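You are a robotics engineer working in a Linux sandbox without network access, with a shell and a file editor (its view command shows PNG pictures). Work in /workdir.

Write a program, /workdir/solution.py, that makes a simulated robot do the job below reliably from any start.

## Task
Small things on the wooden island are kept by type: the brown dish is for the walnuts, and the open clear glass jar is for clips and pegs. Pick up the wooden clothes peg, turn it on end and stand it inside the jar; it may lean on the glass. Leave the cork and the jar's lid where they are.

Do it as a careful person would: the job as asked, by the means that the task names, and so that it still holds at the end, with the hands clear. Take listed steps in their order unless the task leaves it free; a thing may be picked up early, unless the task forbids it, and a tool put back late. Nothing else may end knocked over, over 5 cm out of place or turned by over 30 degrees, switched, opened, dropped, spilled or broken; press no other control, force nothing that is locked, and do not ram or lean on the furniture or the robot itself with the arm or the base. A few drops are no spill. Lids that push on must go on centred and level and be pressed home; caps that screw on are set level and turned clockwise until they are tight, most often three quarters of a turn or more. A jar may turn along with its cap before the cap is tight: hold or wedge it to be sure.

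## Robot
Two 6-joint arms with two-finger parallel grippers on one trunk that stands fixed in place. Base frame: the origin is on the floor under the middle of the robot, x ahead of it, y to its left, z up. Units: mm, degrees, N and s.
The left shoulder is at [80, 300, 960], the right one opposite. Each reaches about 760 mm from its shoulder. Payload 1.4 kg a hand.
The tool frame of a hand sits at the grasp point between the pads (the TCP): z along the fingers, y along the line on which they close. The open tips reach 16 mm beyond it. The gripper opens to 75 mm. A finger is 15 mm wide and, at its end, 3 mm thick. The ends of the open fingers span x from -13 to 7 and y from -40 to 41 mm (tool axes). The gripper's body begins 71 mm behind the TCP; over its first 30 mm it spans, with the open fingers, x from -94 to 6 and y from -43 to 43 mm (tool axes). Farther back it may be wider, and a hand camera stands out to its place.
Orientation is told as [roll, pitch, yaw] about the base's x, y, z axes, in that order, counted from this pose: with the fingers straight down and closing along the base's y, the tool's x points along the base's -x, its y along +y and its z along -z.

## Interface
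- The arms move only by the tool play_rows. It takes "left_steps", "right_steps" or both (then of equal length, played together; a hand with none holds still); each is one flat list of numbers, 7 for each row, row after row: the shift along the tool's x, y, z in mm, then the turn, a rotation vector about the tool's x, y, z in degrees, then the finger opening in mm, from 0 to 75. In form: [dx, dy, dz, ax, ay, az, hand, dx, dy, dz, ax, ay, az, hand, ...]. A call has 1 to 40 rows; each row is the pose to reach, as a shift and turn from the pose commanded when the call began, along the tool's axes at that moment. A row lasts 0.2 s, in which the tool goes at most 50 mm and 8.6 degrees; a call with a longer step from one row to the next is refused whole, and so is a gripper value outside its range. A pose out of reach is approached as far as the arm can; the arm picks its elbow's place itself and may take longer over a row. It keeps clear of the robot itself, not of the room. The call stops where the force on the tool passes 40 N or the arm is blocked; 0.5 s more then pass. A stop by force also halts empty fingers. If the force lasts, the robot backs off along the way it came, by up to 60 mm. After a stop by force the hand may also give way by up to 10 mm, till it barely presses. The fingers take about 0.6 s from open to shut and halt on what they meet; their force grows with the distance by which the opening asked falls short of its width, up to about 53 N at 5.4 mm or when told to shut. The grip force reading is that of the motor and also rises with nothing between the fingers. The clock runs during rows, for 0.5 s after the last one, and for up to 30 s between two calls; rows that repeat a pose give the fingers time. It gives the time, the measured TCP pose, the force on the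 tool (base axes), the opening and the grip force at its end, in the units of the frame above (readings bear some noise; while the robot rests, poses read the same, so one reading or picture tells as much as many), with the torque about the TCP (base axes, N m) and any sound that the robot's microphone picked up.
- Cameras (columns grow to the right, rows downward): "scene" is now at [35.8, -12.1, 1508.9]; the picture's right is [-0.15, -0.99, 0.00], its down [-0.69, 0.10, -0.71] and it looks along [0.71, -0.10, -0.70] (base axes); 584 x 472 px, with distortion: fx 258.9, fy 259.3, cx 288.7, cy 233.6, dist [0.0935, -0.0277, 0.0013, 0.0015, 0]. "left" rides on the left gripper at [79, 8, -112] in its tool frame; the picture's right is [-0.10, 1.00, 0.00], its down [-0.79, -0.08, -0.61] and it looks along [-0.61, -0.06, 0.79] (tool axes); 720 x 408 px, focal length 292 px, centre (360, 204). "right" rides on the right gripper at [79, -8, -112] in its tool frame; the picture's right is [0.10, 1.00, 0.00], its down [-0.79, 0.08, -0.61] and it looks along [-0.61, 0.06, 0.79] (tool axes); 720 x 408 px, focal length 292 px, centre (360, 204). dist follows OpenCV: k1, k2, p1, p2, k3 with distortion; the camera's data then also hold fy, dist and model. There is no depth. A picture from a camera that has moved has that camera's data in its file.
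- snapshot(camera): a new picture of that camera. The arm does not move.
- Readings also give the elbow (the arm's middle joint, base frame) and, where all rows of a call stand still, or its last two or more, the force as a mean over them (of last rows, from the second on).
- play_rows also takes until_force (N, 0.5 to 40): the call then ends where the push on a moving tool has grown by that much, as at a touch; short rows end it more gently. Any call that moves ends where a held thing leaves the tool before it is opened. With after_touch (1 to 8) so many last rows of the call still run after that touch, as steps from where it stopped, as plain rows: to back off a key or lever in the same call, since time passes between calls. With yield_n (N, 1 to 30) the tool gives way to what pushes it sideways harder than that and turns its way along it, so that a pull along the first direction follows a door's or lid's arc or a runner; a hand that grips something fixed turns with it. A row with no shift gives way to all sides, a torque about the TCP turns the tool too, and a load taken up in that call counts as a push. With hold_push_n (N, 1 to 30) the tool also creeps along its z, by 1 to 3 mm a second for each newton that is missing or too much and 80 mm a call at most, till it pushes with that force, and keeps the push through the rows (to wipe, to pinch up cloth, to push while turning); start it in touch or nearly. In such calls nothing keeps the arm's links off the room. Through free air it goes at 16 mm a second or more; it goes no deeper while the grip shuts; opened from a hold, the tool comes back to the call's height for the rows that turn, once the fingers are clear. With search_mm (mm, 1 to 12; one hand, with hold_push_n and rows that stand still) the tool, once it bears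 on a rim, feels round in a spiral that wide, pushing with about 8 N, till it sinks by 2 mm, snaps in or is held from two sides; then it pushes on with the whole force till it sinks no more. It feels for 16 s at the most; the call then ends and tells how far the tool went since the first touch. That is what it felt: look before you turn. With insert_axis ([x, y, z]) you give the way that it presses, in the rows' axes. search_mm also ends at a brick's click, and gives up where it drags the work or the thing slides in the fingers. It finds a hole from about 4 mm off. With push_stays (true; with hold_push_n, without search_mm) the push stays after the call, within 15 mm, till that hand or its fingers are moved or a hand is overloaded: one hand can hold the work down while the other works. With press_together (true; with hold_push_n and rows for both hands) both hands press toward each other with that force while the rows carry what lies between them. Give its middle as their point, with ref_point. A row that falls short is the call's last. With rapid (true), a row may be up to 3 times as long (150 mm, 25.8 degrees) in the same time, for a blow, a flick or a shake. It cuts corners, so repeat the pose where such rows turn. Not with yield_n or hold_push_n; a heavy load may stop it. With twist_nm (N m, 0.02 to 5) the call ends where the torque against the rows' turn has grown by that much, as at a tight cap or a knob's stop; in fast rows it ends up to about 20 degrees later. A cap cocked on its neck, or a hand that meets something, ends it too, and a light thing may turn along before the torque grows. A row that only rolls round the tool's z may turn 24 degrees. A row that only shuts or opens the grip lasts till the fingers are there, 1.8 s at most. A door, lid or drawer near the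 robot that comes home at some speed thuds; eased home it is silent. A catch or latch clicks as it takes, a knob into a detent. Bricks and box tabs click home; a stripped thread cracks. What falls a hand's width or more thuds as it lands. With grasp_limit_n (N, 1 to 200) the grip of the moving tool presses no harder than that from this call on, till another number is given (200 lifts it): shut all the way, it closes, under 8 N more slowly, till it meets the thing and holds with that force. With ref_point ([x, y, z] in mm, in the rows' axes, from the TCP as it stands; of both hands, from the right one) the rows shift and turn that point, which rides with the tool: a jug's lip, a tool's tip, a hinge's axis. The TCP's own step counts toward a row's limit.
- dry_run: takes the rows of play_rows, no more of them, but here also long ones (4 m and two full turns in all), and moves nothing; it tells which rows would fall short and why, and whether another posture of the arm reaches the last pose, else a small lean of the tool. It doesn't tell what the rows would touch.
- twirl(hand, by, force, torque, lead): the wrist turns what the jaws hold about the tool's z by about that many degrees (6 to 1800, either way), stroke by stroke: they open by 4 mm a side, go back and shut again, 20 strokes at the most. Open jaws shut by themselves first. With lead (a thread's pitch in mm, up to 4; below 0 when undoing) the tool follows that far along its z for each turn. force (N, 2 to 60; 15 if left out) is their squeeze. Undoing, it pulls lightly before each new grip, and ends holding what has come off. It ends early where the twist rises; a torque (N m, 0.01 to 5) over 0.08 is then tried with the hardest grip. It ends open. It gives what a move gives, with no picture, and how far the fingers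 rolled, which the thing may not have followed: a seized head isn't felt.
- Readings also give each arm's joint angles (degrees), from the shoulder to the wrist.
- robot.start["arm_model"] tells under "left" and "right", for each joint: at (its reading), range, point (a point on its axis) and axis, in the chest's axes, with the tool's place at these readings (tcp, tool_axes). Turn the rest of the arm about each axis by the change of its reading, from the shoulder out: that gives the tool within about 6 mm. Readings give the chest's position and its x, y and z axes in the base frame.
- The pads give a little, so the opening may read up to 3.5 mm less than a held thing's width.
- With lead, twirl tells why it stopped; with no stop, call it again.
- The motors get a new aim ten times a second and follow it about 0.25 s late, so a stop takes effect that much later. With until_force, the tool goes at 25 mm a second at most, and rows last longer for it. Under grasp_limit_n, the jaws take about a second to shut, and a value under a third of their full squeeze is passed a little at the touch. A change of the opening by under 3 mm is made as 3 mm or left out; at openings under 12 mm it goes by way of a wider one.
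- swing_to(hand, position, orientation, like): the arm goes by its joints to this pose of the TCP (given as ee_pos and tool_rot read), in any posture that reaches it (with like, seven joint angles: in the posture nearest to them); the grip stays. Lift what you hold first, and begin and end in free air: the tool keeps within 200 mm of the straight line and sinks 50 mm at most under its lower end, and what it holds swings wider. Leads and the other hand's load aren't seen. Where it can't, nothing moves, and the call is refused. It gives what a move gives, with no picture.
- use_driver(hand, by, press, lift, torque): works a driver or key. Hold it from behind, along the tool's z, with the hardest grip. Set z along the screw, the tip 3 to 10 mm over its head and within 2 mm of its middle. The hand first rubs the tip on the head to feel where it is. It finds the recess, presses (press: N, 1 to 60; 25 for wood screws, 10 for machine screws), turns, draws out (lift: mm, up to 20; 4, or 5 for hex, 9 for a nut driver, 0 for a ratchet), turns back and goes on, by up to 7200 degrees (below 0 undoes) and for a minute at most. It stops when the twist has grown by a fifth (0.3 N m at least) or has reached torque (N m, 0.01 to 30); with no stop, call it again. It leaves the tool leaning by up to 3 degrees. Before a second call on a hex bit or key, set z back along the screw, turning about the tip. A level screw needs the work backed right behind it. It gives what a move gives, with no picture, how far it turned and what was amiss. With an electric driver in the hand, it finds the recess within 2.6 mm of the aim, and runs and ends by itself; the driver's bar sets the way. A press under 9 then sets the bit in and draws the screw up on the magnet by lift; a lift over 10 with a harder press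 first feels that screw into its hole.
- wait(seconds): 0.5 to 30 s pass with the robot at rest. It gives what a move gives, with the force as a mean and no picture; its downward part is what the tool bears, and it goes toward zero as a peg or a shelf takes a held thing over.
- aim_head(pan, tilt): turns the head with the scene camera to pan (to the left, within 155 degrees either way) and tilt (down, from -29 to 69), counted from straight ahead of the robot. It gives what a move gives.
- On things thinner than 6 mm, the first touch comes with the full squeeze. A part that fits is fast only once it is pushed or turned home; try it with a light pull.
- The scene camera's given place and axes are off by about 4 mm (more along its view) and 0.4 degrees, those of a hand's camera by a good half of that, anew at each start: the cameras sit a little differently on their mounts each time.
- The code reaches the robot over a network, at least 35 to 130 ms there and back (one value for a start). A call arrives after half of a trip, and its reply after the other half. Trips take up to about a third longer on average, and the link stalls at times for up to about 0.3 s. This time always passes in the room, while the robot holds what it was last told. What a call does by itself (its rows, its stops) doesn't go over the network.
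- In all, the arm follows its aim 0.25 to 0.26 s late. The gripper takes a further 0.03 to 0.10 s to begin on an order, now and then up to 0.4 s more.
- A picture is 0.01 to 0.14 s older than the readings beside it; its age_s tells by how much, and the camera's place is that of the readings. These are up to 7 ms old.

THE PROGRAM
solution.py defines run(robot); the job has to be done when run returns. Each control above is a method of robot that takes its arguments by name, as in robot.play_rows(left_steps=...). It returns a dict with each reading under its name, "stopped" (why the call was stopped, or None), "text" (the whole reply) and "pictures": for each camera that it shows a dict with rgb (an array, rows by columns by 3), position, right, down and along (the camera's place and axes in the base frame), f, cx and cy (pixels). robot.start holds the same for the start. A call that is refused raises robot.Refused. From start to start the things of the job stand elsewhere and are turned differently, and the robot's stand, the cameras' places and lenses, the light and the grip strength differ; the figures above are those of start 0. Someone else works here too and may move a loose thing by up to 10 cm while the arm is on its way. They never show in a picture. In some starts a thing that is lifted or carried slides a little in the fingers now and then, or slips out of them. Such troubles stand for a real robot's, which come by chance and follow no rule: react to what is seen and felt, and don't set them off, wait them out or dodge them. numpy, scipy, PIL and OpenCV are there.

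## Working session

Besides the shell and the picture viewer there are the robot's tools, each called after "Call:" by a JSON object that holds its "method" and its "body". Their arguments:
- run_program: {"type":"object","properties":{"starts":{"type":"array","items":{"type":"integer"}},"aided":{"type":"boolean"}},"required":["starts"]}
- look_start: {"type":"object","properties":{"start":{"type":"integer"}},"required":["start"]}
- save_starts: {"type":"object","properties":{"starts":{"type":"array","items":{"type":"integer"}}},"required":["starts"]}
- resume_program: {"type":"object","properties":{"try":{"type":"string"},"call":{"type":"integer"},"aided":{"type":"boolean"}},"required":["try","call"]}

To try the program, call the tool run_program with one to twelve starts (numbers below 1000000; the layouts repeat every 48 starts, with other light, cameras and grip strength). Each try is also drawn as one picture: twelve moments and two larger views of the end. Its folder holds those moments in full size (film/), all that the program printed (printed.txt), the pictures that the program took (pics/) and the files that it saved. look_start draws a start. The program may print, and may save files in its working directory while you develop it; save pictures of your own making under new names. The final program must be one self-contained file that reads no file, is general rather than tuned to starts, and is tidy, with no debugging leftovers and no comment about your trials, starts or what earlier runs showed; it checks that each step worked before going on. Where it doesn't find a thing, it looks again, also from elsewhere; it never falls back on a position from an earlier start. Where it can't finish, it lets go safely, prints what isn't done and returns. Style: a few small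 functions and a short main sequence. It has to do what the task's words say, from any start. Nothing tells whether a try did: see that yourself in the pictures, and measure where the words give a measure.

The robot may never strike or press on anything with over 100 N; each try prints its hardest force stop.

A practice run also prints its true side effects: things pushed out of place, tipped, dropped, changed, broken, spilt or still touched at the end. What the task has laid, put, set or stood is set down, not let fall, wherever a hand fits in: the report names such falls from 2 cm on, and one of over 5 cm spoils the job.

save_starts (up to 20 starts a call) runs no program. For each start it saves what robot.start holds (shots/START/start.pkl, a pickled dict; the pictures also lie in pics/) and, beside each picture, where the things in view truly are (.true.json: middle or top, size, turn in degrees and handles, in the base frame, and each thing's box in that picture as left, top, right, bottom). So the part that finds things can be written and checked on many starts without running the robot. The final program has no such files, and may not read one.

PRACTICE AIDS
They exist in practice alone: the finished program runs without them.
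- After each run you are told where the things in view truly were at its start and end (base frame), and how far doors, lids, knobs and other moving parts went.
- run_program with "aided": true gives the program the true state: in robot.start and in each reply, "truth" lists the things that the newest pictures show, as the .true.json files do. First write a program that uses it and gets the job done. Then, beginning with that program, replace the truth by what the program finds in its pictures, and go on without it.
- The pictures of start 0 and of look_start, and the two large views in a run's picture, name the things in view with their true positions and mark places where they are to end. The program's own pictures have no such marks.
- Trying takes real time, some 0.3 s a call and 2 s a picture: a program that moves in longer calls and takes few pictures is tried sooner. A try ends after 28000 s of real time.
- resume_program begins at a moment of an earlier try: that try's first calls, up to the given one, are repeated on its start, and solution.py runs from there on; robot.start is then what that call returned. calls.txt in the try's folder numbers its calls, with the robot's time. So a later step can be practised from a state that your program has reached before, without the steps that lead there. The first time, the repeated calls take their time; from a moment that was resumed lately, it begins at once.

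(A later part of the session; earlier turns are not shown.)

```bash
cd /workdir; ls; ls src dev; wc -l src/* solution.py; cat dev/build.sh
```

```text
dev
pics
runs
shots
solution.py
src
src_v1
src_v2
start0
view
dev:
aid.py
avg.py
build.sh
cam.py
clut.py
crop.py
data.py
det.py
det2.py
exp_fric.py
exp_small.py
held.py
held2.py
injar.py
injar2.py
injar3.py
injar4.py
jarfit.py
kin.py
lib.py
lib0.py
lie.pkl
lie.py
mont.py
offplan.py
pegshape.py
plan.py
rect.py
refit.pkl
refit.py
show.py
spy.py
sum.sh
summ.py
t_avg.py
t_bar.py
t_bar2.py
t_bar3.py
t_held.py
t_in.py
t_in2.py
t_jar.py
t_opt.py
t_opt2.py
t_opt3.py
t_opt4.py
t_peg.py
t_wide.py
tips.py
v1.py
var.py

src:
a_head.py
b_arm.py
c_see.py
c_see2.py
d_plan.py
e_job.py
   50 src/a_head.py
  160 src/b_arm.py
   55 src/c_see.py
  166 src/c_see2.py
  163 src/d_plan.py
  204 src/e_job.py
  842 solution.py
 1640 total
cd /workdir; cat src/a_head.py src/b_arm.py src/c_see.py src/c_see2.py src/d_plan.py src/e_job.py > dev/lib.py
if [ "$1" = final ]; then cp dev/lib.py solution.py; else cat dev/lib.py dev/spy.py > solution.py; fi
```

```bash
cd /workdir; cat src/a_head* src/b_arm*
```

```text
"""Stand the wooden clothes peg on end inside the glass jar.

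The jar is deeper than the peg is long, so the fingers must hold the peg by one end, with the hand
tilted, and follow it into the mouth. Where the peg lies so that no arm can take it that way, it is
first laid down at a free spot where one can. Units: mm and degrees, in the base frame.
"""
from collections import namedtuple
from contextlib import suppress
from functools import partial
from itertools import product
from operator import itemgetter

import cv2
import numpy as np
from scipy import ndimage
from scipy.spatial.transform import Rotation

UP = np.array([0., 0., 1.])
TABLE, TABLE_THICKNESS = 920., 42.
CRUISE = TABLE + 185  # the hand travels at this height or above
PEG_LENGTH = 72.
JAR_HEIGHT, JAR_FLOOR, JAR_RADIUS = 89., 4., 33.
JAR_RINGS = [(27., 87.7, 1), (27.5, 82.8, 0.5), (28., 77.8, 0.7), (28.2, 4., 1)]  # pale rings: radius, height, weight

TIP = np.array([0., 0., 16.])  # middle of the fingertips, tool frame
TIP_CORNER = np.array([6., 0., 16.])  # their corner on the camera's side, which goes deepest into the jar
CAMERA = np.array([79., 0., -112.])
SIGHT = np.array([-0.28, 0., 0.96])  # from the camera to the middle of what the fingers leave free of its picture
END_GRIP = 13.  # length of the peg that is left behind that corner
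OPEN, AJAR, SQUEEZE = 36., 19., 25.
ATTEMPTS = 12
JOINT_LOW = np.array([-148, -88, 22, -88, 2, -112])
JOINT_HIGH = np.array([173, 118, 175, 88, 178, 112])
FRICTION = np.array([0.25, 0.45, 0.25, 0.3, 0.3, 0.3])  # how far each joint trails its aim
PARKED = (0, -12, 72, 82, 75, -90)  # joint angles with the hand out of the scene camera's view

CELL = 2.
MAP_X, MAP_Y = np.arange(240, 1000, CELL), np.arange(-520, 520, CELL)
MAP = np.stack(np.meshgrid(MAP_X, MAP_Y, [TABLE], indexing='ij'), -1)[:, :, 0]
HEADINGS = np.arange(0, 180, 6)

Scene = namedtuple('Scene', 'picture front clutter jar peg heading', defaults=(np.zeros(3), None, None))
Shape = namedtuple('Shape', 'points tangents weights faces')
Way = namedtuple('Way', 'cost direction tilt forward depth')
Grasp = namedtuple('Grasp', 'hand turn skew tilt lean offset')


class Setback(Exception):
    """A step did not work; the job goes on from a fresh look at the table."""


# ---------------------------------------------------------------- arm geometry

def euler(order, *angles):
    angles = np.stack(np.broadcast_arrays(*angles), -1)
    matrices = Rotation.from_euler(order, angles.reshape(-1, len(order)), degrees=True).as_matrix()
    return matrices.reshape(angles.shape[:-1] + (3, 3))


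def unit(vectors):
    return vectors / np.maximum(np.linalg.norm(vectors, axis=-1, keepdims=True), 1e-9)


def placed(points, position, axes):
    """Points of a body at each of the given poses."""
    return position[..., None, :] + points @ np.swapaxes(axes, -1, -2)


def tool_axes(heading, tilt, lean=0):
    """Fingers down and tool x along the heading, then tilted towards the heading and leaned across it."""
    return euler('ZXY', heading, lean, -np.asarray(tilt)) * [1, -1, -1]


def shoulder(side):
    return np.array([60., 300. * side, 960.])


def tool_pose(side, joints):
    swing, lift, elbow, bend, yaw, roll = np.moveaxis(joints, -1, 0)
    fore = lift + elbow - 90
    links = ((0, [20, 0, 0]), (lift, [0, 0, 264]), (fore, [245, 0, 60]), (fore + bend, [74, 0, 0]))
    wrist = shoulder(side) + sum(euler('ZY', -side * swing, pitch) @ link for pitch, link in links)
    axes = euler('ZYZ', -side * swing, fore + bend, side * (yaw - 90)) @ euler('YZ', 90, -side * roll)
    return wrist + axes @ [44, 0, 166.3], axes


def joints_for(side, position, axes):
    """Elbow-up joint angles for tool poses; a pose that is too far gets a straight elbow."""
    wrist = position - axes @ [44, 0, 166.3] - shoulder(side)
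    swing = np.degrees(np.arctan2(wrist[..., 1], wrist[..., 0]))
    local = euler('Z', -swing) @ axes
    pitch = np.arctan2(-local[..., 2, 2], local[..., 0, 2])
    yaw = np.arcsin(np.clip(local[..., 1, 2], -1, 1))
    roll = np.arctan2(local[..., 1, 0], local[..., 1, 1])
    out = np.hypot(wrist[..., 0], wrist[..., 1]) - 20 - 74 * np.cos(pitch)
    rise = wrist[..., 2] + 74 * np.sin(pitch)
    upper, fore = 264, np.hypot(245, 60)
    fold = np.arccos(np.clip((out ** 2 + rise ** 2 - upper ** 2 - fore ** 2) / (2 * upper * fore), -1, 1))
    lift = np.arctan2(out, rise) - np.arctan2(fore * np.sin(fold), upper + fore * np.cos(fold))
    elbow = fold + np.arctan2(60, 245)
    angles = [lift, elbow, pitch - lift - elbow + np.pi / 2, np.pi / 2 + side * yaw, -side * roll]
    return np.stack([-side * swing, *np.degrees(angles)], -1)


def spare(side, position, axes):
    """Degrees left to the nearest joint limit; below zero the pose is out of reach."""
    joints = joints_for(side, position, axes)
    return np.minimum(joints - JOINT_LOW, JOINT_HIGH - joints).min(-1)


def raised(side, joints):
    """A posture over the given one in which the hand is clear of the things on the table."""
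    position, axes = tool_pose(side, np.array(joints, float))
    position[2] = max(position[2], CRUISE)
    joints = np.clip(joints_for(side, position, axes), JOINT_LOW + 8, JOINT_HIGH - 4)
    while tool_pose(side, joints)[0][2] < CRUISE - 1 and joints[1] > -40:
        joints[1] -= 1
    return joints


class Hand:
    """One arm with its gripper and camera. Every move starts from the measured pose."""

    def __init__(self, robot, name):
        self.robot, self.name, self.side = robot, name, 1 if name == 'left' else -1
        self.state, self.opening, self.drag, self.partner = robot.start, 75., np.zeros(6), None

    def read(self, key):
        return np.array(self.state[f'{self.name}_{key}'])

    def pose(self):
        return self.read('ee_pos'), euler('xyz', *self.read('tool_rot')) * [-1, 1, -1]

    def holds_peg(self):
        return self.opening == 0 and 7 < self.read('grip_width') < 16

    def send(self, shifts, turns, **options):
        rows = np.column_stack([shifts, turns, np.full(len(shifts), self.opening)])
        steps = np.vstack([rows, rows[-1]]).ravel().tolist()
        try:
            self.state = self.robot.play_rows(**{f'{self.name}_steps': steps}, **options)
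        except self.robot.Refused as refusal:
            raise Setback(f'a move of the {self.name} arm was refused: {refusal}') from refusal
        if self.state['stopped']:
            self.drag = np.zeros(6)
            raise Setback(f'the {self.name} arm was stopped: {self.state["stopped"]}')

    def follow(self, path, step, joint_step):
        """Follow a dense path of postures in rows of that size. Each joint's aim leads by what friction holds back."""
        positions, axes = tool_pose(self.side, path)
        effort = np.maximum.reduce([np.linalg.norm(np.diff(positions, axis=0), axis=1) / step,
                                    np.linalg.norm(np.diff(axes, axis=0), axis=(1, 2)) / 0.13,
                                    np.abs(np.diff(path, axis=0)).max(1) / joint_step]).cumsum()
        postures = path[[0, *np.searchsorted(effort, np.linspace(0, effort[-1], int(effort[-1]) + 2)[1:-1]) + 1, -1]]
        drags = [self.drag]
        for change in np.diff(postures, axis=0):
            drags.append(np.clip(drags[-1] + 4 * change, -FRICTION, FRICTION))
        positions, axes = tool_pose(self.side, postures + drags)
        self.drag = drags[-1]
        for first in range(0, len(postures) - 1, 38):
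            part = slice(first + 1, first + 39)
            turns = Rotation.from_matrix(axes[first].T @ axes[part]).as_rotvec(degrees=True)
            self.send((positions[part] - positions[first]) @ axes[first], turns)

    def line(self, position, axes, step=15.):
        here, facing = self.pose()
        share = np.linspace(0, 1, 400)[:, None]
        turned = Rotation.from_rotvec(share * Rotation.from_matrix(axes @ facing.T).as_rotvec()).as_matrix() @ facing
        self.follow(joints_for(self.side, here + share * (position - here), turned), step, 2)

    def settle(self, position, axes, within=2.5, step=15.):
        """Go straight to a pose, and again if the arm comes to rest off it."""
        for _ in range(3):
            here, facing = self.pose()
            if np.abs(facing - axes).max() > 0.05 or np.linalg.norm(here - position) > within:
                self.line(position, axes, step)

    def travel(self, goal):
        """Go by the joints to another posture, over the top of the things on the table."""
        start = np.delete(self.read('joint angles'), 2)
        if np.abs(start - goal).max() > 3:
            stations = [start, raised(self.side, start), raised(self.side, goal), np.array(goal, float)]
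            self.follow(np.vstack([np.linspace(a, b, 200) for a, b in zip(stations, stations[1:])]), 30, 6)

    def park(self):
        self.opening = 75.
        self.travel(PARKED)

    def go(self, position, axes):
        """Travel to a pose, with the other arm out of the way."""
        self.partner.park()
        self.travel(joints_for(self.side, position, axes))

    def grip(self, opening):
        self.opening = opening
        self.send(*np.zeros((2, 1, 3)), grasp_limit_n=SQUEEZE)

    def touch_down(self, seconds):
        """Let the hand creep down until it rests lightly on the table."""
        self.send(*np.zeros((2, int(seconds * 5), 3)), hold_push_n=3, insert_axis=(-UP @ self.pose()[1]).tolist())

    def look(self):
        """A picture by the hand's camera, with a mask of what the fingers leave free."""
        picture = self.robot.snapshot(camera=self.name)['pictures'][self.name]
        free, gap = np.ones(picture['rgb'].shape[:2], np.float32), self.read('grip_width') / 2
        finger = np.array([(x, gap + out, z) for z in (17, -60) for x in (7, z - 24) for out in (-1, 4 + (16 - z) / 3)])
        for y in (-1, 1):
            corners = project(picture, placed(finger * [1, y, 1], *self.pose()))
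            cv2.fillConvexPoly(free, cv2.convexHull(np.int32(corners)), 0)
        return dict(picture, free=cv2.erode(free, np.ones((5, 5))))
```

```bash
cd /workdir; cat src/c_see.py; cat src/c_see2.py
```

```text
# ---------------------------------------------------------------- pictures

def project(picture, points):
    offset = points - picture['position']
    depth = np.maximum(offset @ picture['along'], 1.)
    x, y = offset @ picture['right'] / depth, offset @ picture['down'] / depth
    if 'dist' in picture:
        k1, k2, p1, p2, k3 = picture['dist']
        r2 = np.minimum(x * x + y * y, 3.)
        stretch = 1 + r2 * (k1 + r2 * (k2 + r2 * k3))
        x, y = (x * stretch + 2 * p1 * x * y + p2 * (r2 + 2 * x * x),
                y * stretch + 2 * p2 * x * y + p1 * (r2 + 2 * y * y))
    pixels = [picture['f'] * x + picture['cx'], picture.get('fy', picture['f']) * y + picture['cy']]
    return np.stack(pixels, -1).astype(np.float32)


def blur(image, sigma):
    return cv2.GaussianBlur(image, (0, 0), sigma)


def slopes(image):
    return cv2.Sobel(image, -1, 1, 0) / 8, cv2.Sobel(image, -1, 0, 1) / 8


def from_above(picture, height=0.):
    """The picture's log colours, drawn on the map of the table at that height."""
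    colours = np.log(picture['rgb'].astype(np.float32) + 10)
    return cv2.remap(colours, project(picture, MAP + height * UP), None, cv2.INTER_CUBIC, borderMode=cv2.BORDER_REPLICATE)


def front_edge(picture):
    """The x at which the island's top begins, from the step between the dark cabinet and the top's lower edge."""
    strip = blur(from_above(picture, -TABLE_THICKNESS).mean(2), 1)[MAP_X < 660][:, np.abs(MAP_Y) < 150]
    return MAP_X[np.median(np.diff(strip, axis=0), axis=1).argmax()]


def clutter_map(picture, front, known=()):
    """From 0 to 1: where things show, apart from the known ones. Grain and reflections have no corners."""
    across, along = slopes(blur(from_above(picture) @ np.float32([0.45, 0.35, 0.2]), 1.2))
    strong = np.sqrt(blur(across ** 2 + along ** 2, 3))
    across, along = across - ndimage.median_filter(across, (51, 1)), along - ndimage.median_filter(along, (1, 51))
    a, b, c = blur(across ** 2, 4), blur(across * along, 4), blur(along ** 2, 4)
    corners = np.sqrt(np.maximum((a + c) / 2 - np.hypot((a - c) / 2, b), 0))
    clutter = np.clip(np.maximum((corners - 0.011) / 0.010, (strong - 0.045) / 0.03), 0, 1)
    clutter[MAP_X < front + 16] = 0
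    for *ends, width in known:
        cells = [(behind(picture['position'], end) - MAP[0, 0])[1::-1] / CELL for end in ends]
        cv2.line(clutter, *np.int32(cells), 0, int(width / CELL))
    return cv2.dilate(clutter, cv2.getStructuringElement(cv2.MORPH_ELLIPSE, (13, 13)))


def behind(eye, points):
    """The places on the table that the points hide from the eye."""
    return eye + (points - eye) * (eye[2] - TABLE) / (eye[2] - points[..., 2:])


# ---------------------------------------------------------------- matching shapes to pictures

def wire_frame(lines):
    """Points and tangents along polylines, with each point's weight and the two faces that meet there."""
    rows = []
    for corners, weight, *faces in lines:
        for a, b in zip(np.array(corners[:-1], float), np.array(corners[1:], float)):
            count = int(np.linalg.norm(b - a) / 7) + 1
            rows += [(a + (b - a) * (k + 0.5) / count, unit(b - a), weight, faces) for k in range(count)]
    return Shape(*(np.float32(column) for column in zip(*rows)))


def circle(x, z, radius, count):
    return [(x + radius * np.cos(a), radius * np.sin(a), z) for a in np.linspace(0, 2 * np.pi, count + 1)]


def peg_shape():
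    """The peg's edges about its middle: x points to the jaws, z along the spring. No edge runs past the ends."""
    lines = []
    for up in (-1, 1):
        z, side = 5 * up, (0, 0, up)
        coil, wire = circle(-1.6, 5.6 * up, 3.1, 8), np.array([(2, 3.4, 5.6), (14, 6.2, 5.6)]) * [1, up, up]
        lines += [(coil, 2, side, side), (wire, 1, side, side), ([(18, 0, z), (34, 0, z)], 1, side, side),
                  ([(36, -5, z), (36, 5, z)], 4, side, (1, 0, 0)), ([(37.5, 0, z), (40, 0, z)], -1.5, side, side)]
        for y in (-1, 1):
            flank = (0, y, 0)
            lines += [([(x, 5.9 * y, z) for x in (-36, -34, 32, 34)], 1, side, flank),
                      ([(-36, 5 * y, z), (-34, 4.7 * y, z), (-6, y, z)], 1, side, side),
                      ([(7, 0.7 * y, z), (11.3, 2.7 * y, z), (16, 0.7 * y, z)], 2, side, side)]
            lines += [([(end * x, 5.5 * y, z) for x in (37, 38, 40)], -1.5, side, flank) for end in (-1, 1)]
    for y in (-1, 1):
        lines += [([(x, 6 * y, -5), (x, 6 * y, 5)], 1, (0, y, 0), (x / 36, 0, 0)) for x in (-36, 15.5, 35.5)]
    return wire_frame(lines)


def jar_shape():
    """The jar's pale rings about the middle of its mouth; the glass hides none of them."""
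    return wire_frame([(circle(0, height - JAR_HEIGHT, radius, 32), weight, (-1, 0, 0), UP)
                       for radius, height, weight in JAR_RINGS])


PEG, JAR = peg_shape(), jar_shape()
PEG_STEPS, JAR_STEPS = (1.5, 1.5, 1.5, 2, 2, 2, 0), (2, 2, 2, 1.5, 1.5)


def line_field(picture, cosine, sine, strength):
    """For each pixel: the doubled angle of the line through it, as a vector of length up to 1, and whether it is seen."""
    return np.dstack([cosine, sine, strength]) * (picture.get('free', 1) / strength)[..., None]


def edge_field(picture):
    x, y = slopes(blur(np.log(picture['rgb'].astype(np.float32) + 20), 0.8))
    xx, xy, yy = (blur(term.mean(2), 0.7) for term in (x * x, x * y, y * y))
    return line_field(picture, yy - xx, -2 * xy, xx + yy + 0.012 ** 2)


def ring_field(picture, distance):
    """Pale lines as thick as the jar's rings are at that distance."""
    sigma = float(max(0.9, 0.9 * picture['f'] / distance))
    blue = blur(picture['rgb'][..., 2].astype(np.float32), sigma)
    xx, xy, yy = (cv2.Sobel(blue, -1, *orders) * sigma ** 2 / 4 for orders in ((2, 0), (1, 1), (0, 2)))
    pale = xx + yy < 0
    return line_field(picture, (xx - yy) * pale, 2 * xy * pale, np.hypot(xx - yy, 2 * xy) + 3)


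def match(picture, field, shape, position, axes):
    """How well the shape's visible lines lie on those of the field at each pose, up to 1."""
    if len(position) > 1000:
        half = len(position) // 2
        return np.concatenate([match(picture, field, shape, position[part], axes[part]) for part in np.s_[:half, half:]])
    position, axes = np.float32(position), np.float32(axes)
    points = placed(shape.points, position, axes)
    pixels = project(picture, points)
    run = project(picture, points + shape.tangents @ np.swapaxes(axes, 1, 2)) - pixels
    x, y = run[..., 0], run[..., 1]
    seen = cv2.remap(field, pixels, None, cv2.INTER_LINEAR)
    agreement = (seen[..., 0] * (x * x - y * y) + seen[..., 1] * 2 * x * y) / (x * x + y * y + 0.01)
    to_camera = np.einsum('ni,nij->nj', unit(picture['position'] - position), axes)
    weights = shape.weights * np.clip(4 * (to_camera @ np.swapaxes(shape.faces, 0, 1).swapaxes(1, 2)).max(0), 0, 1)
    agreement = np.maximum(agreement, np.where(shape.weights < 0, 0, -1))
    return (agreement * weights).sum(1) / ((weights.clip(0) * (0.25 + 0.75 * seen[..., 2])).sum(1) + 10)


def fit(picture, field, shape, poses, spread, steps):
    """The best score and pose of a shape, by a random search over the deviations that `poses` turns into poses."""
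    def rate(guesses):
        squares = np.square(guesses / spread)
        return match(picture, soft, shape, *poses(guesses)) - 0.004 * squares.sum(1) - (squares > 9).any(1)

    random = np.random.default_rng(0)
    soft, guesses = blur(field, 1.5), random.normal(size=(40000, len(spread))) * spread
    for count, size in ((1000, 1), (300, 0.7), (150, 0.4), (100, 0.2), (50, 0.1)):
        guesses = guesses[np.argsort(-rate(guesses))[:count]]
        soft = blur(field, 0.4 + size)
        scores = rate(guesses)
        for _ in range(24):
            a, b = random.choice(guesses, (2, count))
            jumps = np.where(random.random((count, 1)) < 0.5, a - b, random.normal(size=a.shape) * steps * size)
            jumps *= random.random((count, 1))
            trials = rate(guesses + jumps)
            guesses, scores = guesses + jumps * (trials > scores)[:, None], np.maximum(trials, scores)
    return scores.max(), *(part[scores.argmax()] for part in poses(guesses))


def fit_peg(pictures, pivot, axes, spread, lever=0.):
    """Score, middle and direction of the peg, which may be shifted along these axes and turned about the pivot.

    Its middle lies `lever` along x from the pivot, and either end may be the jaws. Seen on its plain back it
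    has few edges and fits more easily, so that score is docked. Several pictures are for a held
    peg, which keeps its place in them while the background changes.
    """
    def poses(roll, guess):
        turned = axes @ euler('ZYX', *guess[:, 3:6].T)
        centre = pivot + guess[:, :3] @ axes.T + lever * turned[..., 0]
        return centre, turned @ euler('ZX', 180 * (guess[:, 6] > 0), roll)

    field, fits = np.mean([edge_field(picture) for picture in pictures], 0), []
    for roll, docked in ((0, 0), (90, 0.1)):
        score, centre, found = fit(pictures[-1], field, PEG, partial(poses, roll), (*spread, 1), PEG_STEPS)
        fits.append((score - docked, centre, found[:, 0] * np.sign(found[:, 0] @ axes[:, 0])))
    return max(fits, key=itemgetter(0))


def fit_jar(picture, mouth, spread):
    """Score and place of the middle of the jar's mouth."""
    def poses(guess):
        return mouth + guess[:, :3], euler('XY', *guess[:, 3:].T)

    field = ring_field(picture, np.linalg.norm(mouth - picture['position']))
    return fit(picture, field, JAR, poses, (spread, spread, min(spread, 10), 3, 3), JAR_STEPS)[:2]


def jar_scores(picture):
    """For each place on the map: how much the scene camera's picture looks like the jar standing there."""
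    mouths = (MAP[::2, ::2] + JAR_HEIGHT * UP).reshape(-1, 3)
    scores = match(picture, ring_field(picture, 750), JAR, mouths, np.tile(np.eye(3), (len(mouths), 1, 1)))
    return cv2.resize(scores.reshape(MAP[::2, ::2].shape[:2]), MAP.shape[1::-1])


def peg_scores(picture):
    """For each heading and place on the map: how much it looks like a dark, busy bar amid plain wood."""
    grey = from_above(picture, 5) @ np.float32([0.5, 0.35, 0.15])
    fine, coarse = blur(grey, 0.7), blur(grey, 2)
    dark = cv2.morphologyEx(fine, cv2.MORPH_BLACKHAT, cv2.getStructuringElement(cv2.MORPH_ELLIPSE, (15, 15)))
    busy = blur(0.3 * dark + 3 * np.abs(fine - coarse), 2)
    free = picture.get('free', np.ones(picture['rgb'].shape[:2]))
    seen = cv2.remap(free, project(picture, MAP + 5 * UP), None, cv2.INTER_NEAREST) > 0
    wood = np.median(grey[seen & (np.linalg.norm(MAP[..., :2] - (600, 0), axis=-1) < 250)])
    unlike_wood = np.where(seen, busy + np.maximum(wood - 0.4 - coarse, 0), 1)
    bar, around = [(x, 0) for x in range(-26, 27, 13)], [(-54, 0), (54, 0), *product(range(-40, 41, 20), (-22, 22))]
    scores = []
    for turn in euler('Z', HEADINGS)[:, :2, :2]:
        on, off = (np.stack([np.roll(image, -np.int32(np.round(turn @ point / CELL)), (0, 1)) for point in points])
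                   for image, points in ((busy, bar), (unlike_wood, around)))
        on, off = on.min(0) + on.mean(0), off.max(0) + off.mean(0)
        scores.append((on - off) / (on + off + 0.12))
    return np.array(scores)


def peaks(scene, scores, count):
    """The cells of the map within the arms' reach that have the highest scores, some way apart."""
    x, y = MAP[..., 0], MAP[..., 1]
    cells = np.argwhere((scores == ndimage.maximum_filter(scores, 31)) & (x > scene.front) & (x < 850) & (np.abs(y) < 370))
    return [tuple(cell) for cell in cells[np.argsort(-scores[tuple(cells.T)])[:count]]]
```

```bash
cd /workdir; cat src/d_plan.py; cat src/e_job.py
```

```text
# ---------------------------------------------------------------- choosing poses

def hand_outline():
    """Points on the outside of the fingers, the gripper's body, the wrist and the camera (tool frame)."""
    fingers = [(x, y * (OPEN / 2 + 2 + (16 - z) * (0.3 if x > 0 else 0.15)), z) for z in range(16, -69, -14)
               for x in (6, (z - 17) / 2, z - 23) for y in (-1, 1)]
    body = product((-94, -69, -44, -19, 6), (-43, -21, 0, 21, 43), (-71, -101))
    wrist = [(-44 + 36 * np.cos(a), 36 * np.sin(a), z) for a in np.arange(8) * np.pi / 4 for z in (-135, -170, -205)]
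    camera = product((30, 50, 70, 96), (-20, 0, 20), (-106, -126))
    return np.array([*fingers, *body, *wrist, *camera], float)


HAND = hand_outline()
WOBBLE = 0.08 * np.linalg.norm(HAND - TIP, axis=1)  # how far each point may lie from where it is read


def azimuth(vector):
    return np.degrees(np.arctan2(vector[..., 1], vector[..., 0]))


def outward(side, position):
    return unit((position - shoulder(side)) * [1, 1, 0])


def clutter_at(scene, points):
    return ndimage.map_coordinates(scene.clutter, np.moveaxis((points - MAP[0, 0])[..., :2], -1, 0) / CELL, order=0)


def risk(scene, position, axes):
    """The cost of coming near things at each pose; about 200 where the hand may well touch one.

    A point is blocked where the scene camera saw a thing both in its direction and on the table under it.
    """
    points = placed(HAND, position, axes) - WOBBLE[:, None] * UP
    blocked = np.minimum(clutter_at(scene, points), clutter_at(scene, behind(scene.picture['position'], points)))
    from_jar = np.linalg.norm((points - scene.jar)[..., :2], axis=-1) - JAR_RADIUS - WOBBLE
    from_jar = np.maximum(from_jar, points[..., 2] - TABLE - JAR_HEIGHT).min(-1)
    danger = np.maximum.reduce([blocked.max(-1) * (0.8 + 3 * blocked.mean(-1)), 1 - from_jar / 20,
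                                (TABLE + 2 - points[..., 2].min(-1)) / 8 - 0.5]).clip(0)
    return 50 * danger + 150 * danger ** 3


def view_pose(scene, hand, target, nearest):
    """How poor the best view of the target by the hand's camera is, and the pose for it."""
    tilt, distance = np.array(list(product(range(5, 60, 3), range(nearest, 700, 20)))).T
    axes = tool_axes(azimuth(shoulder(hand.side) - target), -tilt)
    position = target - distance[:, None] * (axes @ SIGHT) - axes @ CAMERA
    usable = (spare(hand.side, position, axes) > 6) & (position[:, 2] > CRUISE - 10)
    cost = np.where(usable, distance + 2 * np.abs(tilt - 15) + 3 * risk(scene, position, axes), np.inf)
    return cost.min(), position[cost.argmin()], axes[cost.argmin()]


def mouth_pose(side, direction, target, point, least_tilt):
    """The steepest pose, tilted that way, that brings a point of the tool to the target; and its tilt."""
    tilts = np.arange(least_tilt, 96)
    axes = tool_axes(direction + 180, -tilts)
    position = target - axes @ point
    room = spare(side, position, axes)
    best = np.argmax(np.minimum(room, 8))
    return position[best], axes[best], tilts[best] if room[best] > 0 else np.inf


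def way_in(scene, hand):
    """The hand's best way into the jar: the fingertips' corner ends that far past the mouth's middle and that deep."""
    ways = [Way(np.inf, 0, 45, 0, 0)]
    for aside, forward in product(range(-32, 33, 8), (8, 0, -8, -16)):
        direction = azimuth(scene.jar - shoulder(hand.side)) + aside
        target = scene.jar + euler('Z', direction) @ [forward, 0, JAR_HEIGHT - 4]
        position, axes, tilt = mouth_pose(hand.side, direction, target, TIP_CORNER, 45)
        if np.isfinite(tilt):
            depth = (forward + 20) / np.tan(np.radians(tilt)) - 3.5
            near = risk(scene._replace(jar=np.zeros(3)), position - (depth - 4) * UP, axes)
            ways.append(Way(2.5 * (25 - depth) + abs(aside) / 3 + near, direction, tilt, forward, depth))
    return min(ways)


def grasp_pose(grasp, centre, heading):
    """The tool's pose with the fingertips on the table, on both sides of the peg."""
    axes = tool_axes(heading + grasp.turn + grasp.skew, grasp.tilt, grasp.lean)
    along = euler('Z', heading + grasp.turn)[..., 0]
    rise = 6.5 * np.abs(axes[..., 2, 0]) + OPEN / 2 * np.abs(axes[..., 2, 1])
    return centre + np.asarray(grasp.offset)[..., None] * along + rise[..., None] * UP - axes @ TIP, axes


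def hover_over(side, position):
    """A place above the given one; far out it lies nearer the shoulder, to stay within reach."""
    far = np.clip(np.linalg.norm(position - shoulder(side), axis=-1, keepdims=True) - 380, 0, 140) / 4
    return position + 60 * UP - far * outward(side, position)


def grasp_cost(scene, grasp, centre, heading):
    """How awkward each grasp is; infinite where it is out of reach."""
    side = grasp.hand.side
    position, axes = grasp_pose(grasp, centre, heading)
    hover = hover_over(side, position)
    room = np.minimum.reduce([spare(side, p, axes) for p in (position, position + 14 * UP, hover)])
    cost, usable = np.full(room.shape, np.inf), room > 2
    if usable.any():
        near = np.max([risk(scene, p[usable], axes[usable]) for p in (position, hover, hover + 40 * UP)], 0)
        stretch = np.maximum(42 - joints_for(side, position[usable], axes[usable])[:, 2], 0)
        cost[usable] = near + 2 * np.maximum(10 - room[usable], 0) + stretch
    return cost + np.abs(grasp.lean) + np.square(grasp.lean) / 20 + np.square(grasp.skew) / 50


def end_grasps(scene, hand, skews, leans, less_tilts):
    """The hand's grasps at the peg's ends, and how awkward each is at the jar."""
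    way = way_in(scene, hand)
    tilt = np.clip(92 - way.tilt - way.forward, 10, 30)
    turn, skew, less, lean = np.array(list(product((0, 180), skews, less_tilts, leans))).T
    offset = np.full(len(turn), END_GRIP - 5 - PEG_LENGTH / 2)
    return Grasp(hand, turn, skew, tilt - less, lean, offset), way.cost + less + np.abs(skew) / 2


def middle_grasps(hand):
    choices = product((0, 180), range(-36, 37, 9), range(-50, 31, 5), range(-18, 19, 6), range(-24, 25, 8))
    grasps = Grasp(hand, *np.array(list(choices)).T)
    return grasps, np.square(grasps.tilt + 5) / 120 + np.square(grasps.offset) / 30


def cheapest(scene, grasps, extra):
    """The cost of the best of the given grasps, and that grasp."""
    cost = grasp_cost(scene, grasps, scene.peg, scene.heading) + extra
    return cost.min(), Grasp(grasps.hand, *(values[cost.argmin()] for values in grasps[1:]))


def choose_spot(scene, hands, grasp):
    """Cost, place and heading for laying the held peg down so that it can be taken by its end, or brought nearer."""
    x, y, heading = np.array(list(product(np.arange(scene.front + 45, scene.front + 260, 20),
                                          range(-260, 261, 20), range(0, 360, 12)))).T
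    spots = np.column_stack([x, y, np.full(len(x), TABLE)])
    cost = grasp_cost(scene, grasp._replace(skew=0), spots, heading) + np.linalg.norm(spots - scene.peg, axis=1) / 40
    cost += np.maximum(scene.front + 100 - x, 0) / 8
    for along in np.linspace(-0.6, 0.6, 5) * PEG_LENGTH:
        point = spots + along * euler('Z', heading)[..., 0]
        cost += 60 * clutter_at(scene, point) + 60 * (np.linalg.norm(point - scene.jar, axis=1) < JAR_RADIUS + 45)
    keep = np.argsort(cost)[:1500]
    spots, heading, cost, onward = spots[keep], heading[keep], cost[keep], [np.full(len(keep), 999.)]
    for hand in hands:
        grasps, extra = end_grasps(scene, hand, (0,), (-4, 0, 4), (0,))
        reach = spots - shoulder(hand.side)
        askew = np.abs(np.sin(np.radians(azimuth(reach) - heading)))
        onward.append(extra[0] + grasp_cost(scene, grasps, spots[:, None], heading[:, None]).min(1))
        onward.append(extra[0] + np.linalg.norm(reach, axis=1) / 8 + 30 * askew)
    cost += np.min(onward, 0)
    return cost.min(), spots[cost.argmin()], heading[cost.argmin()]


def choose_grasp(scene, hands, detour):
    """The best grasp, and where to lay the peg down with it: nowhere, if it is one at the peg's end."""
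    options = []
    for hand in hands:
        at_ends = end_grasps(scene, hand, range(-20, 21, 5), range(-8, 9, 4), (0, 4, 8))
        options.append((*cheapest(scene, *at_ends), None))
        cost, grasp = cheapest(scene, *middle_grasps(hand))
        if np.isfinite(cost):
            onward, *spot = choose_spot(scene, hands, grasp)
            options.append((cost + onward + detour, grasp, spot))
    cost, grasp, spot = min(options, key=itemgetter(0))
    if cost > 900:
        raise Setback('no arm has a way to the peg')
    return grasp, spot


# ---------------------------------------------------------------- finding the things

def look_over(scene, hands, scores, height):
    """Show the likeliest places, and then the rest of the table, to the camera of whichever hand sees them better."""
    rest = [(scene.front + x, y, TABLE) for x in (110, 280) for y in (0, 190, -190)]
    for place in np.array([MAP[cell] for cell in peaks(scene, scores, 4)] + rest):
        views = [view_pose(scene, hand, place + height * UP, 280) for hand in hands]
        best = np.argmin([view[0] for view in views])
        if np.isfinite(views[best][0]):
            hands[best].go(*views[best][1:])
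            yield place, hands[best].look()


def survey(robot, hands):
    """A fresh look at the table with the hands out of the way: its edge, what stands on it, and the jar."""
    for hand in hands:
        hand.park()
    robot.aim_head(pan=0, tilt=48)
    overview = robot.snapshot(camera='scene')['pictures']['scene']
    front = front_edge(overview)
    scene = Scene(overview, front, clutter_map(overview, front))
    for place, picture in look_over(scene, hands, jar_scores(overview), 40):
        score, mouth = fit_jar(picture, place + JAR_HEIGHT * UP, 35)
        if score > 0.3:
            return scene._replace(jar=np.append(mouth[:2], TABLE))
    raise Setback('the jar is not to be seen')


def sightings(scene, picture):
    """Score, middle and heading of whatever could be the peg in a hand's picture."""
    bars = peg_scores(picture)
    for cell in peaks(scene, bars.max(0), 3):
        bar = bars[:, cell[0], cell[1]]
        near, outside = np.linalg.norm(MAP[cell] - picture['position']) < 520, np.linalg.norm(MAP[cell] - scene.jar) > 25
        if near and outside and bar.max() > 0.25:
            axes = euler('Z', HEADINGS[bar.argmax()])
            score, centre, direction = fit_peg([picture], MAP[cell] + 5 * UP, axes, (6, 6, 7, 7, 3, 3))
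            yield score + bar.max(), centre, azimuth(direction)


def find_peg(scene, hands):
    """The scene with the peg in it. A hand's camera knows the peg best, the scene camera its place."""
    bars, found = peg_scores(scene.picture), []
    for _, picture in look_over(scene, hands, bars.max(0), 0):
        found += sightings(scene, picture)
        if any(score > 1.02 for score, *_ in found):
            break
    score, centre, heading = max(found, key=itemgetter(0), default=(0, None, None))
    if score < 0.9:
        raise Setback('the peg is not to be seen')
    askew = (HEADINGS - heading + 90) % 180 - 90
    bars -= np.square(askew / 35)[:, None, None] + np.square((MAP - centre)[..., :2] / 90).sum(-1)
    turn, *cell = np.unravel_index(bars.argmax(), bars.shape)
    peg, heading = MAP[tuple(cell)], heading + askew[turn] / 2
    half = euler('Z', heading)[:, 0] * PEG_LENGTH / 2
    known = (peg - half, peg + half, 64), (scene.jar, scene.jar + JAR_HEIGHT * UP, 110)
    return scene._replace(peg=peg, heading=heading, clutter=clutter_map(scene.picture, scene.front, known))


def view_jar(scene, hand):
    """Two pictures with the jar beside the fingers, and its mouth in each."""
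    mouth, pictures, mouths = scene.jar + JAR_HEIGHT * UP, [], []
    for aside in (-55, 55):
        target = mouth + aside * np.cross(UP, outward(hand.side, mouth)) - 25 * UP
        hand.go(*view_pose(scene, hand, target, 250)[1:])
        picture = hand.look()
        score, seen = fit_jar(picture, mouth, 12)
        if score > 0.3:
            pictures.append(picture)
            mouths.append(seen)
    if not mouths or np.ptp(mouths, axis=0).max() > 18:
        raise Setback('the jar is not where it was')
    return pictures, mouths


def peg_in_jar(scene, hand):
    scores = []
    for picture, mouth in zip(*view_jar(scene, hand)):
        upright = euler('ZY', azimuth(mouth - picture['position']), -90)
        middle = mouth + (JAR_FLOOR + PEG_LENGTH / 2 - JAR_HEIGHT) * UP
        scores.append(fit_peg([picture], middle, upright, (2, 3.5, 5, 4, 10, 15))[0])
    return np.mean(scores) > 0.25


# ---------------------------------------------------------------- the steps of the job

def approach(hand, position, axes):
    hover = hover_over(hand.side, position)
    hand.go(hover, axes)
    hand.settle(hover, axes, within=8)


def back_off(hand):
    here, facing = hand.pose()
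    hand.line(here + 14 * UP, facing)
    hand.line(hover_over(hand.side, here), facing)


def pick_up(scene, grasp):
    """Close in on the peg by the hand's camera, grip it and lift it."""
    hand, centre, heading = grasp.hand, scene.peg + 5 * UP, scene.heading
    hand.opening = OPEN
    approach(hand, *grasp_pose(grasp, scene.peg, heading))
    for lift, spread, least in ((30, (14, 14, 7, 7, 3, 3), 0.35), (16, (6, 5, 5, 4, 3, 3), 0.25)):
        score, centre, direction = fit_peg([hand.look()], centre, euler('Z', heading), spread)
        if score < least or np.linalg.norm((centre - scene.peg)[:2]) > 40:
            raise Setback('the peg is not where it was')
        heading = azimuth(direction)
        position, axes = grasp_pose(grasp, centre - 5 * UP, heading)
        hand.settle(position + lift * UP, axes)
    hand.touch_down(2.4)
    hand.grip(AJAR + abs(grasp.skew) / 4)
    hand.touch_down(0.8)
    hand.grip(0)
    if not hand.holds_peg():
        hand.grip(OPEN)
    back_off(hand)
    if not hand.holds_peg():
        raise Setback('the fingers missed the peg')


def lay_down(grasp, spot, heading):
    hand = grasp.hand
    position, axes = grasp_pose(grasp._replace(skew=0), spot, heading)
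    approach(hand, position, axes)
    hand.settle(position + 26 * UP, axes, within=5)
    hand.touch_down(3.4)
    hand.grip(OPEN)
    back_off(hand)


def held_foot(grasp, pictures):
    """Where the held peg's free end is in the tool frame. It counts as swivelled only if that fits clearly better."""
    here, facing = grasp.hand.pose()
    tilt = np.radians(grasp.tilt)
    pivot = here + facing @ (TIP + [0, 0, 6.5 * np.tan(tilt) - 5.5 / np.cos(tilt)])
    axes = facing @ euler('Y', -grasp.tilt) * [1, -1, -1]
    firm, swivelled = (fit_peg(pictures, pivot, axes, (5, 1.5, 1.5, 5, pitch, 6), 30) for pitch in (2, 15))
    score, centre, direction = swivelled if swivelled[0] > firm[0] + 0.04 else firm
    if score < 0.35:
        raise Setback('the peg is not to be seen in the fingers')
    return (centre + direction * PEG_LENGTH / 2 - here) @ facing


def stand_in_jar(scene, grasp):
    """Lead the peg's foot through the mouth, follow it with the fingertips and let go just over the floor."""
    hand = grasp.hand
    pictures, mouths = view_jar(scene, hand)
    foot, mouth, way = held_foot(grasp, pictures), np.mean(mouths, 0), way_in(scene, hand)
    ahead = euler('Z', way.direction)[:, 0]
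    hang = tool_axes(way.direction + 180, -way.tilt) @ (foot - TIP_CORNER)
    if np.linalg.norm((hang + way.forward * ahead)[:2]) > 17 or hang[2] > -44:
        raise Setback('the peg has shifted in the fingers')
    depth = min(way.depth, JAR_HEIGHT - JAR_FLOOR + hang[2] - 1)

    def pose(share, forward, height):
        point = foot + share * (TIP_CORNER - foot)
        return mouth_pose(hand.side, way.direction, mouth + forward * ahead + height * UP, point, way.tilt)[:2]

    hand.go(*pose(0, -25, 30))
    hand.settle(*pose(0, 0, 16), within=3, step=10)
    hand.settle(*pose(0.6, way.forward / 2, 0), within=4, step=6)
    score, mouth = fit_jar(hand.look(), mouth, 6)
    if score < 0.27:
        raise Setback('the jar is not round the peg')
    hand.settle(*pose(1, way.forward, -depth), within=3, step=4)
    hand.grip(AJAR)
    hand.line(*pose(1, way.forward - 12, 14), step=6)
    hand.line(*pose(1, -50, 45))


def put_peg_in_jar(robot, hands):
    """Work in rounds, each from a fresh look at the table, until the peg is seen standing in the jar."""
    carrier = None
    for attempt in range(ATTEMPTS):
        try:
            scene = survey(robot, hands)
            if carrier and peg_in_jar(scene, carrier):
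                return True
            scene, carrier = find_peg(scene, hands), None
            grasp, spot = choose_grasp(scene, hands, detour=25 + 10 * attempt)
            try:
                pick_up(scene, grasp)
                if spot is None:
                    carrier = grasp.hand
                    stand_in_jar(scene, grasp)
            finally:
                if grasp.hand.holds_peg():
                    lay_down(grasp, *(spot or (scene.peg, scene.heading)))
        except Setback as setback:
            print(f'Looking again, since {setback}.')
    return False


def run(robot):
    left, right = Hand(robot, 'left'), Hand(robot, 'right')
    left.partner, right.partner = right, left
    done = put_peg_in_jar(robot, (left, right))
    for hand in (left, right):
        with suppress(Setback):
            hand.park()
    print('The peg stands in the jar.' if done else 'Not done: the peg was not seen standing in the jar.')
```

```bash
cd /workdir; cat dev/spy.py; cat dev/sum.sh; cat dev/injar4.py; cat dev/offplan.py; ls runs | tail -20
```

```text
# ---- development logging
import pickle, time
LOG=[]; TRUTH={}; TXT=open('log.txt','w'); np.set_printoptions(precision=1,suppress=True,linewidth=200)
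def say(*a): print(*a,file=TXT,flush=True)
def note(r):
    for t in r.get('truth',[]):
        if 'centre' in t: TRUTH[t['name']]=t
        elif 'top' in t: TRUTH['goal']=t
def tp():
    t=TRUTH.get('clothes peg'); return t and (t['centre'],t['yaw'],t['tilt'],t['foot_top_z'])
class Spy:
    def __init__(s,robot): s.robot=robot; s.start=robot.start; s.Refused=robot.Refused; note(s.start); s.n=0
    def __getattr__(s,n):
        def f(**kw):
            r=getattr(s.robot,n)(**kw); note(r); s.n+=1
            if n=='play_rows':
                h='left' if 'left_steps' in kw else 'right'; rows=kw[h+'_steps']
                say(f"  #{s.n} {r['clock']} {h[0]} n{len(rows)//7} {'T' if 'hold_push_n' in kw else 'd'}{np.linalg.norm(rows[-7:-4]):.0f}",r[h+'_ee_pos'],r[h+'_ft_force'],r[h+'_grip_width'],np.round(r[h+'_joint angles']).astype(int),(r['stopped'] or '')[:70])
            return r
        return f
def wrap(name,show):
    f=globals()[name]
    def g(*a,**k):
        try: r=f(*a,**k)
        except Setback as e: say('SETBACK in',name,e); raise
        show(r,*a); return r
    globals()[name]=g
def keep(name,r,a): LOG.append(dict(tag=name,args=a,out=r,truth=dict(TRUTH))); return len(LOG)-1
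wrap('fit_peg',lambda r,*a: say(' fit_peg',keep('peg',r,a),a[3][:2],'%.2f'%r[0],r[1],'az %.0f el %.0f'%(azimuth(r[2]),np.degrees(np.arcsin(r[2][2]))),'|',tp()))
wrap('fit_jar',lambda r,*a: say(' fit_jar',keep('jar',r,a),a[2],'%.2f'%r[0],r[1],'|',TRUTH.get('goal',{}).get('top')))
wrap('find_peg',lambda r,*a: say('FOUND',keep('scene',tuple(r),None),r.peg,'%.0f'%r.heading,r.jar,'|',tp()))
wrap('choose_grasp',lambda r,*a: say('GRASP',r[0].hand.name,np.array(r[0][1:]),r[1] and (r[1][0],float(r[1][1])),np.array(way_in(a[0],r[0].hand))))
wrap('held_foot',lambda r,*a: say('FOOT',r))
wrap('peg_in_jar',lambda r,*a: say('INJAR',r,tp()))
for _n in ('pick_up','lay_down','stand_in_jar','survey'): wrap(_n,lambda r,*a,_n=_n: say('done',_n))
_s=sightings
def sightings(*a):
    r=list(_s(*a)); say(' sightings',[('%.2f'%q[0],q[1][:2].round()) for q in r]); return r
_run=run
def run(robot):
    try: _run(Spy(robot))
    finally: pickle.dump(LOG,open('log.pkl','wb'))
for d in /workdir/runs/$1_start*; do echo "== ${d##*start}"; grep -E "^(${2:-GRASP|FOOT|INJAR|SETBACK})" $d/log.txt | sed 's/np.float64//g; s/array//g; s/  */ /g' | cut -c1-130; done
from injar import *
def job(a):
    l,rad,weak=a
    pic=l['args'][0]; mouth=l['out'][1]
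    axes = euler('ZY', azimuth(mouth - pic['position']), -90)
    pivot=mouth + (JAR_FLOOR + PEG_LENGTH / 2 - JAR_HEIGHT) * UP
    free=pic['free'].copy()
    if rad:
        for px in np.int32(project(pic,mouth+JAR.points)): cv2.circle(free,px,rad,0,-1)
    pic=dict(pic,free=free)
    if weak: pic['rgb']=(pic['rgb']+20.)**weak/255**(weak-1)-20
    return fit_peg([pic],pivot,axes,(2,3.5,6,4,10,15))[0]
if __name__=='__main__':
    cv2.setNumThreads(1)
    L=cases(('runs/015*','runs/016*','runs/017*','runs/018*')); L=[l for l in L if l['in'] or l['truth']['clothes peg']['centre'][2]<970 or not l['id'].startswith(('017s25','016s11'))]
    I=np.array([l['in'] for l in L]); print(len(L),I.sum())
    with Pool(2) as p:
        for rad,weak in ((0,0),(4,0),(4,1.8)):
            s=np.array(p.map(job,[(l,rad,weak) for l in L]))
            pairs=[(i,i+1) for i in range(len(L)-1) if L[i]['id'].split('.')[0]==L[i+1]['id'].split('.')[0] and int(L[i]['id'].split('.')[1])+1==int(L[i+1]['id'].split('.')[1])]
            m=np.array([(s[a]+s[b])/2 for a,b in pairs]); J=np.array([I[a] for a,b in pairs])
            print(rad,weak,'in',np.sort(s[I])[:5],np.median(s[I]).round(2),'empty',np.sort(s[~I])[-5:],np.median(s[~I]).round(2),'pairs',np.sort(m[J])[:4],np.sort(m[~J])[-4:],flush=True)
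import sys,time; sys.path[:0]=['/workdir','/workdir/dev']
import cam; from solution import *
class H:
    def __init__(s,n): s.name=n; s.side=1 if n=='left' else -1
hands=[H('left'),H('right')]
def clearance(t,position,axes,jar=True):
    P=placed(HAND,position,axes); out={}
    def cyl(c,r,h): return np.maximum(np.linalg.norm(P[:,:2]-c[:2],axis=1)-r,P[:,2]-TABLE-h).min()
    if jar: out['jar']=cyl(np.array(t['goal']['top']),33,89)
    if 'jar lid' in t: out['lid']=cyl(np.array(t['jar lid']['centre']),32,14)
    if 'cork' in t: out['cork']=cyl(np.array(t['cork']['centre']),11,38)
    if 'nut cracker' in t:
        c=np.array(t['nut cracker']['centre']); d=P-c
        out['nc']=min(np.maximum.reduce([abs(d[:,0])-45,abs(d[:,1])-150,P[:,2]-TABLE-25]).min(),
          np.maximum.reduce([abs(d[:,0])-18,abs(d[:,1])-145,P[:,2]-TABLE-80-0.62*np.maximum(125-d[:,1],0)]).min())
    k=min(out,key=out.get); return f'{k}{out[k]:.0f}' if out[k]<25 else ''
def scene_of(i):
    t=cam.truth(i); pic=cam.start(i)['pictures']['scene']
    peg=np.array([*t['clothes peg']['centre'][:2],TABLE]); jar=np.array([*t['goal']['top'][:2],TABLE]); yaw=t['clothes peg']['yaw']
    front=front_edge(pic); half=euler('Z',yaw)[:,0]*36
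    return t,Scene(pic['position'],front,clutter_map(pic,front,[(peg-half,peg+half,64),(jar,jar+89*UP,110)]),jar,peg,yaw)
if __name__=='__main__':
  for i in map(int,sys.argv[1:]) if sys.argv[1:] else range(32):
    t,sc=scene_of(i)
    if i>=48:
      rng=np.random.default_rng(i)
      while True:
        pg=sc.peg+np.r_[rng.uniform(-75,75,2),0]
        if pg[0]>sc.front+50 and np.linalg.norm(pg-sc.jar)>85 and clutter_at(sc,pg[None])[0]==0: break
      sc=sc._replace(peg=pg,heading=sc.heading+rng.uniform(-20,20))
    t0=time.time(); o=[]
    try:
      for k in range(4):
        g,spot=choose_grasp(sc,hands,25+15*k); o.append(f"{g.hand.name[0]}{[int(v) for v in g[1:]]} c{float(grasp_cost(sc,g,sc.peg[None],np.array([sc.heading]))[0]):.0f} {clearance(t,*grasp_pose(g,sc.peg,sc.heading))}")
        if spot is None:
            c,d,th,fw,dp=way_in(sc,g.hand); p,a,th=mouth_pose(g.hand.side,d,sc.jar+euler('Z',d)@[fw,0,89-dp],TIP_CORNER,th); o.append(f'th{th} f{fw} d{dp:.0f} c{c:.0f} {clearance(t,p,a,False)}'); break
        s,h=spot; o.append(f"-> {s[:2].astype(int)} {h:.0f} {clearance(t,*grasp_pose(g._replace(skew=0),s,h))}"); sc=sc._replace(peg=s,heading=h)
    except Setback as e: o.append(str(e))
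    print(i%48,int(sc.front-t['nut cracker']['centre'][0]+162) if 'nut cracker' in t else '?',*o,f'{time.time()-t0:.1f}s')
016_start8
016_start9
017_start14
017_start15
017_start16
017_start17
017_start18
017_start19
017_start20
017_start21
017_start22
017_start23
017_start24
017_start25
018_start26
018_start27
018_start28
018_start29
018_start30
018_start31
```

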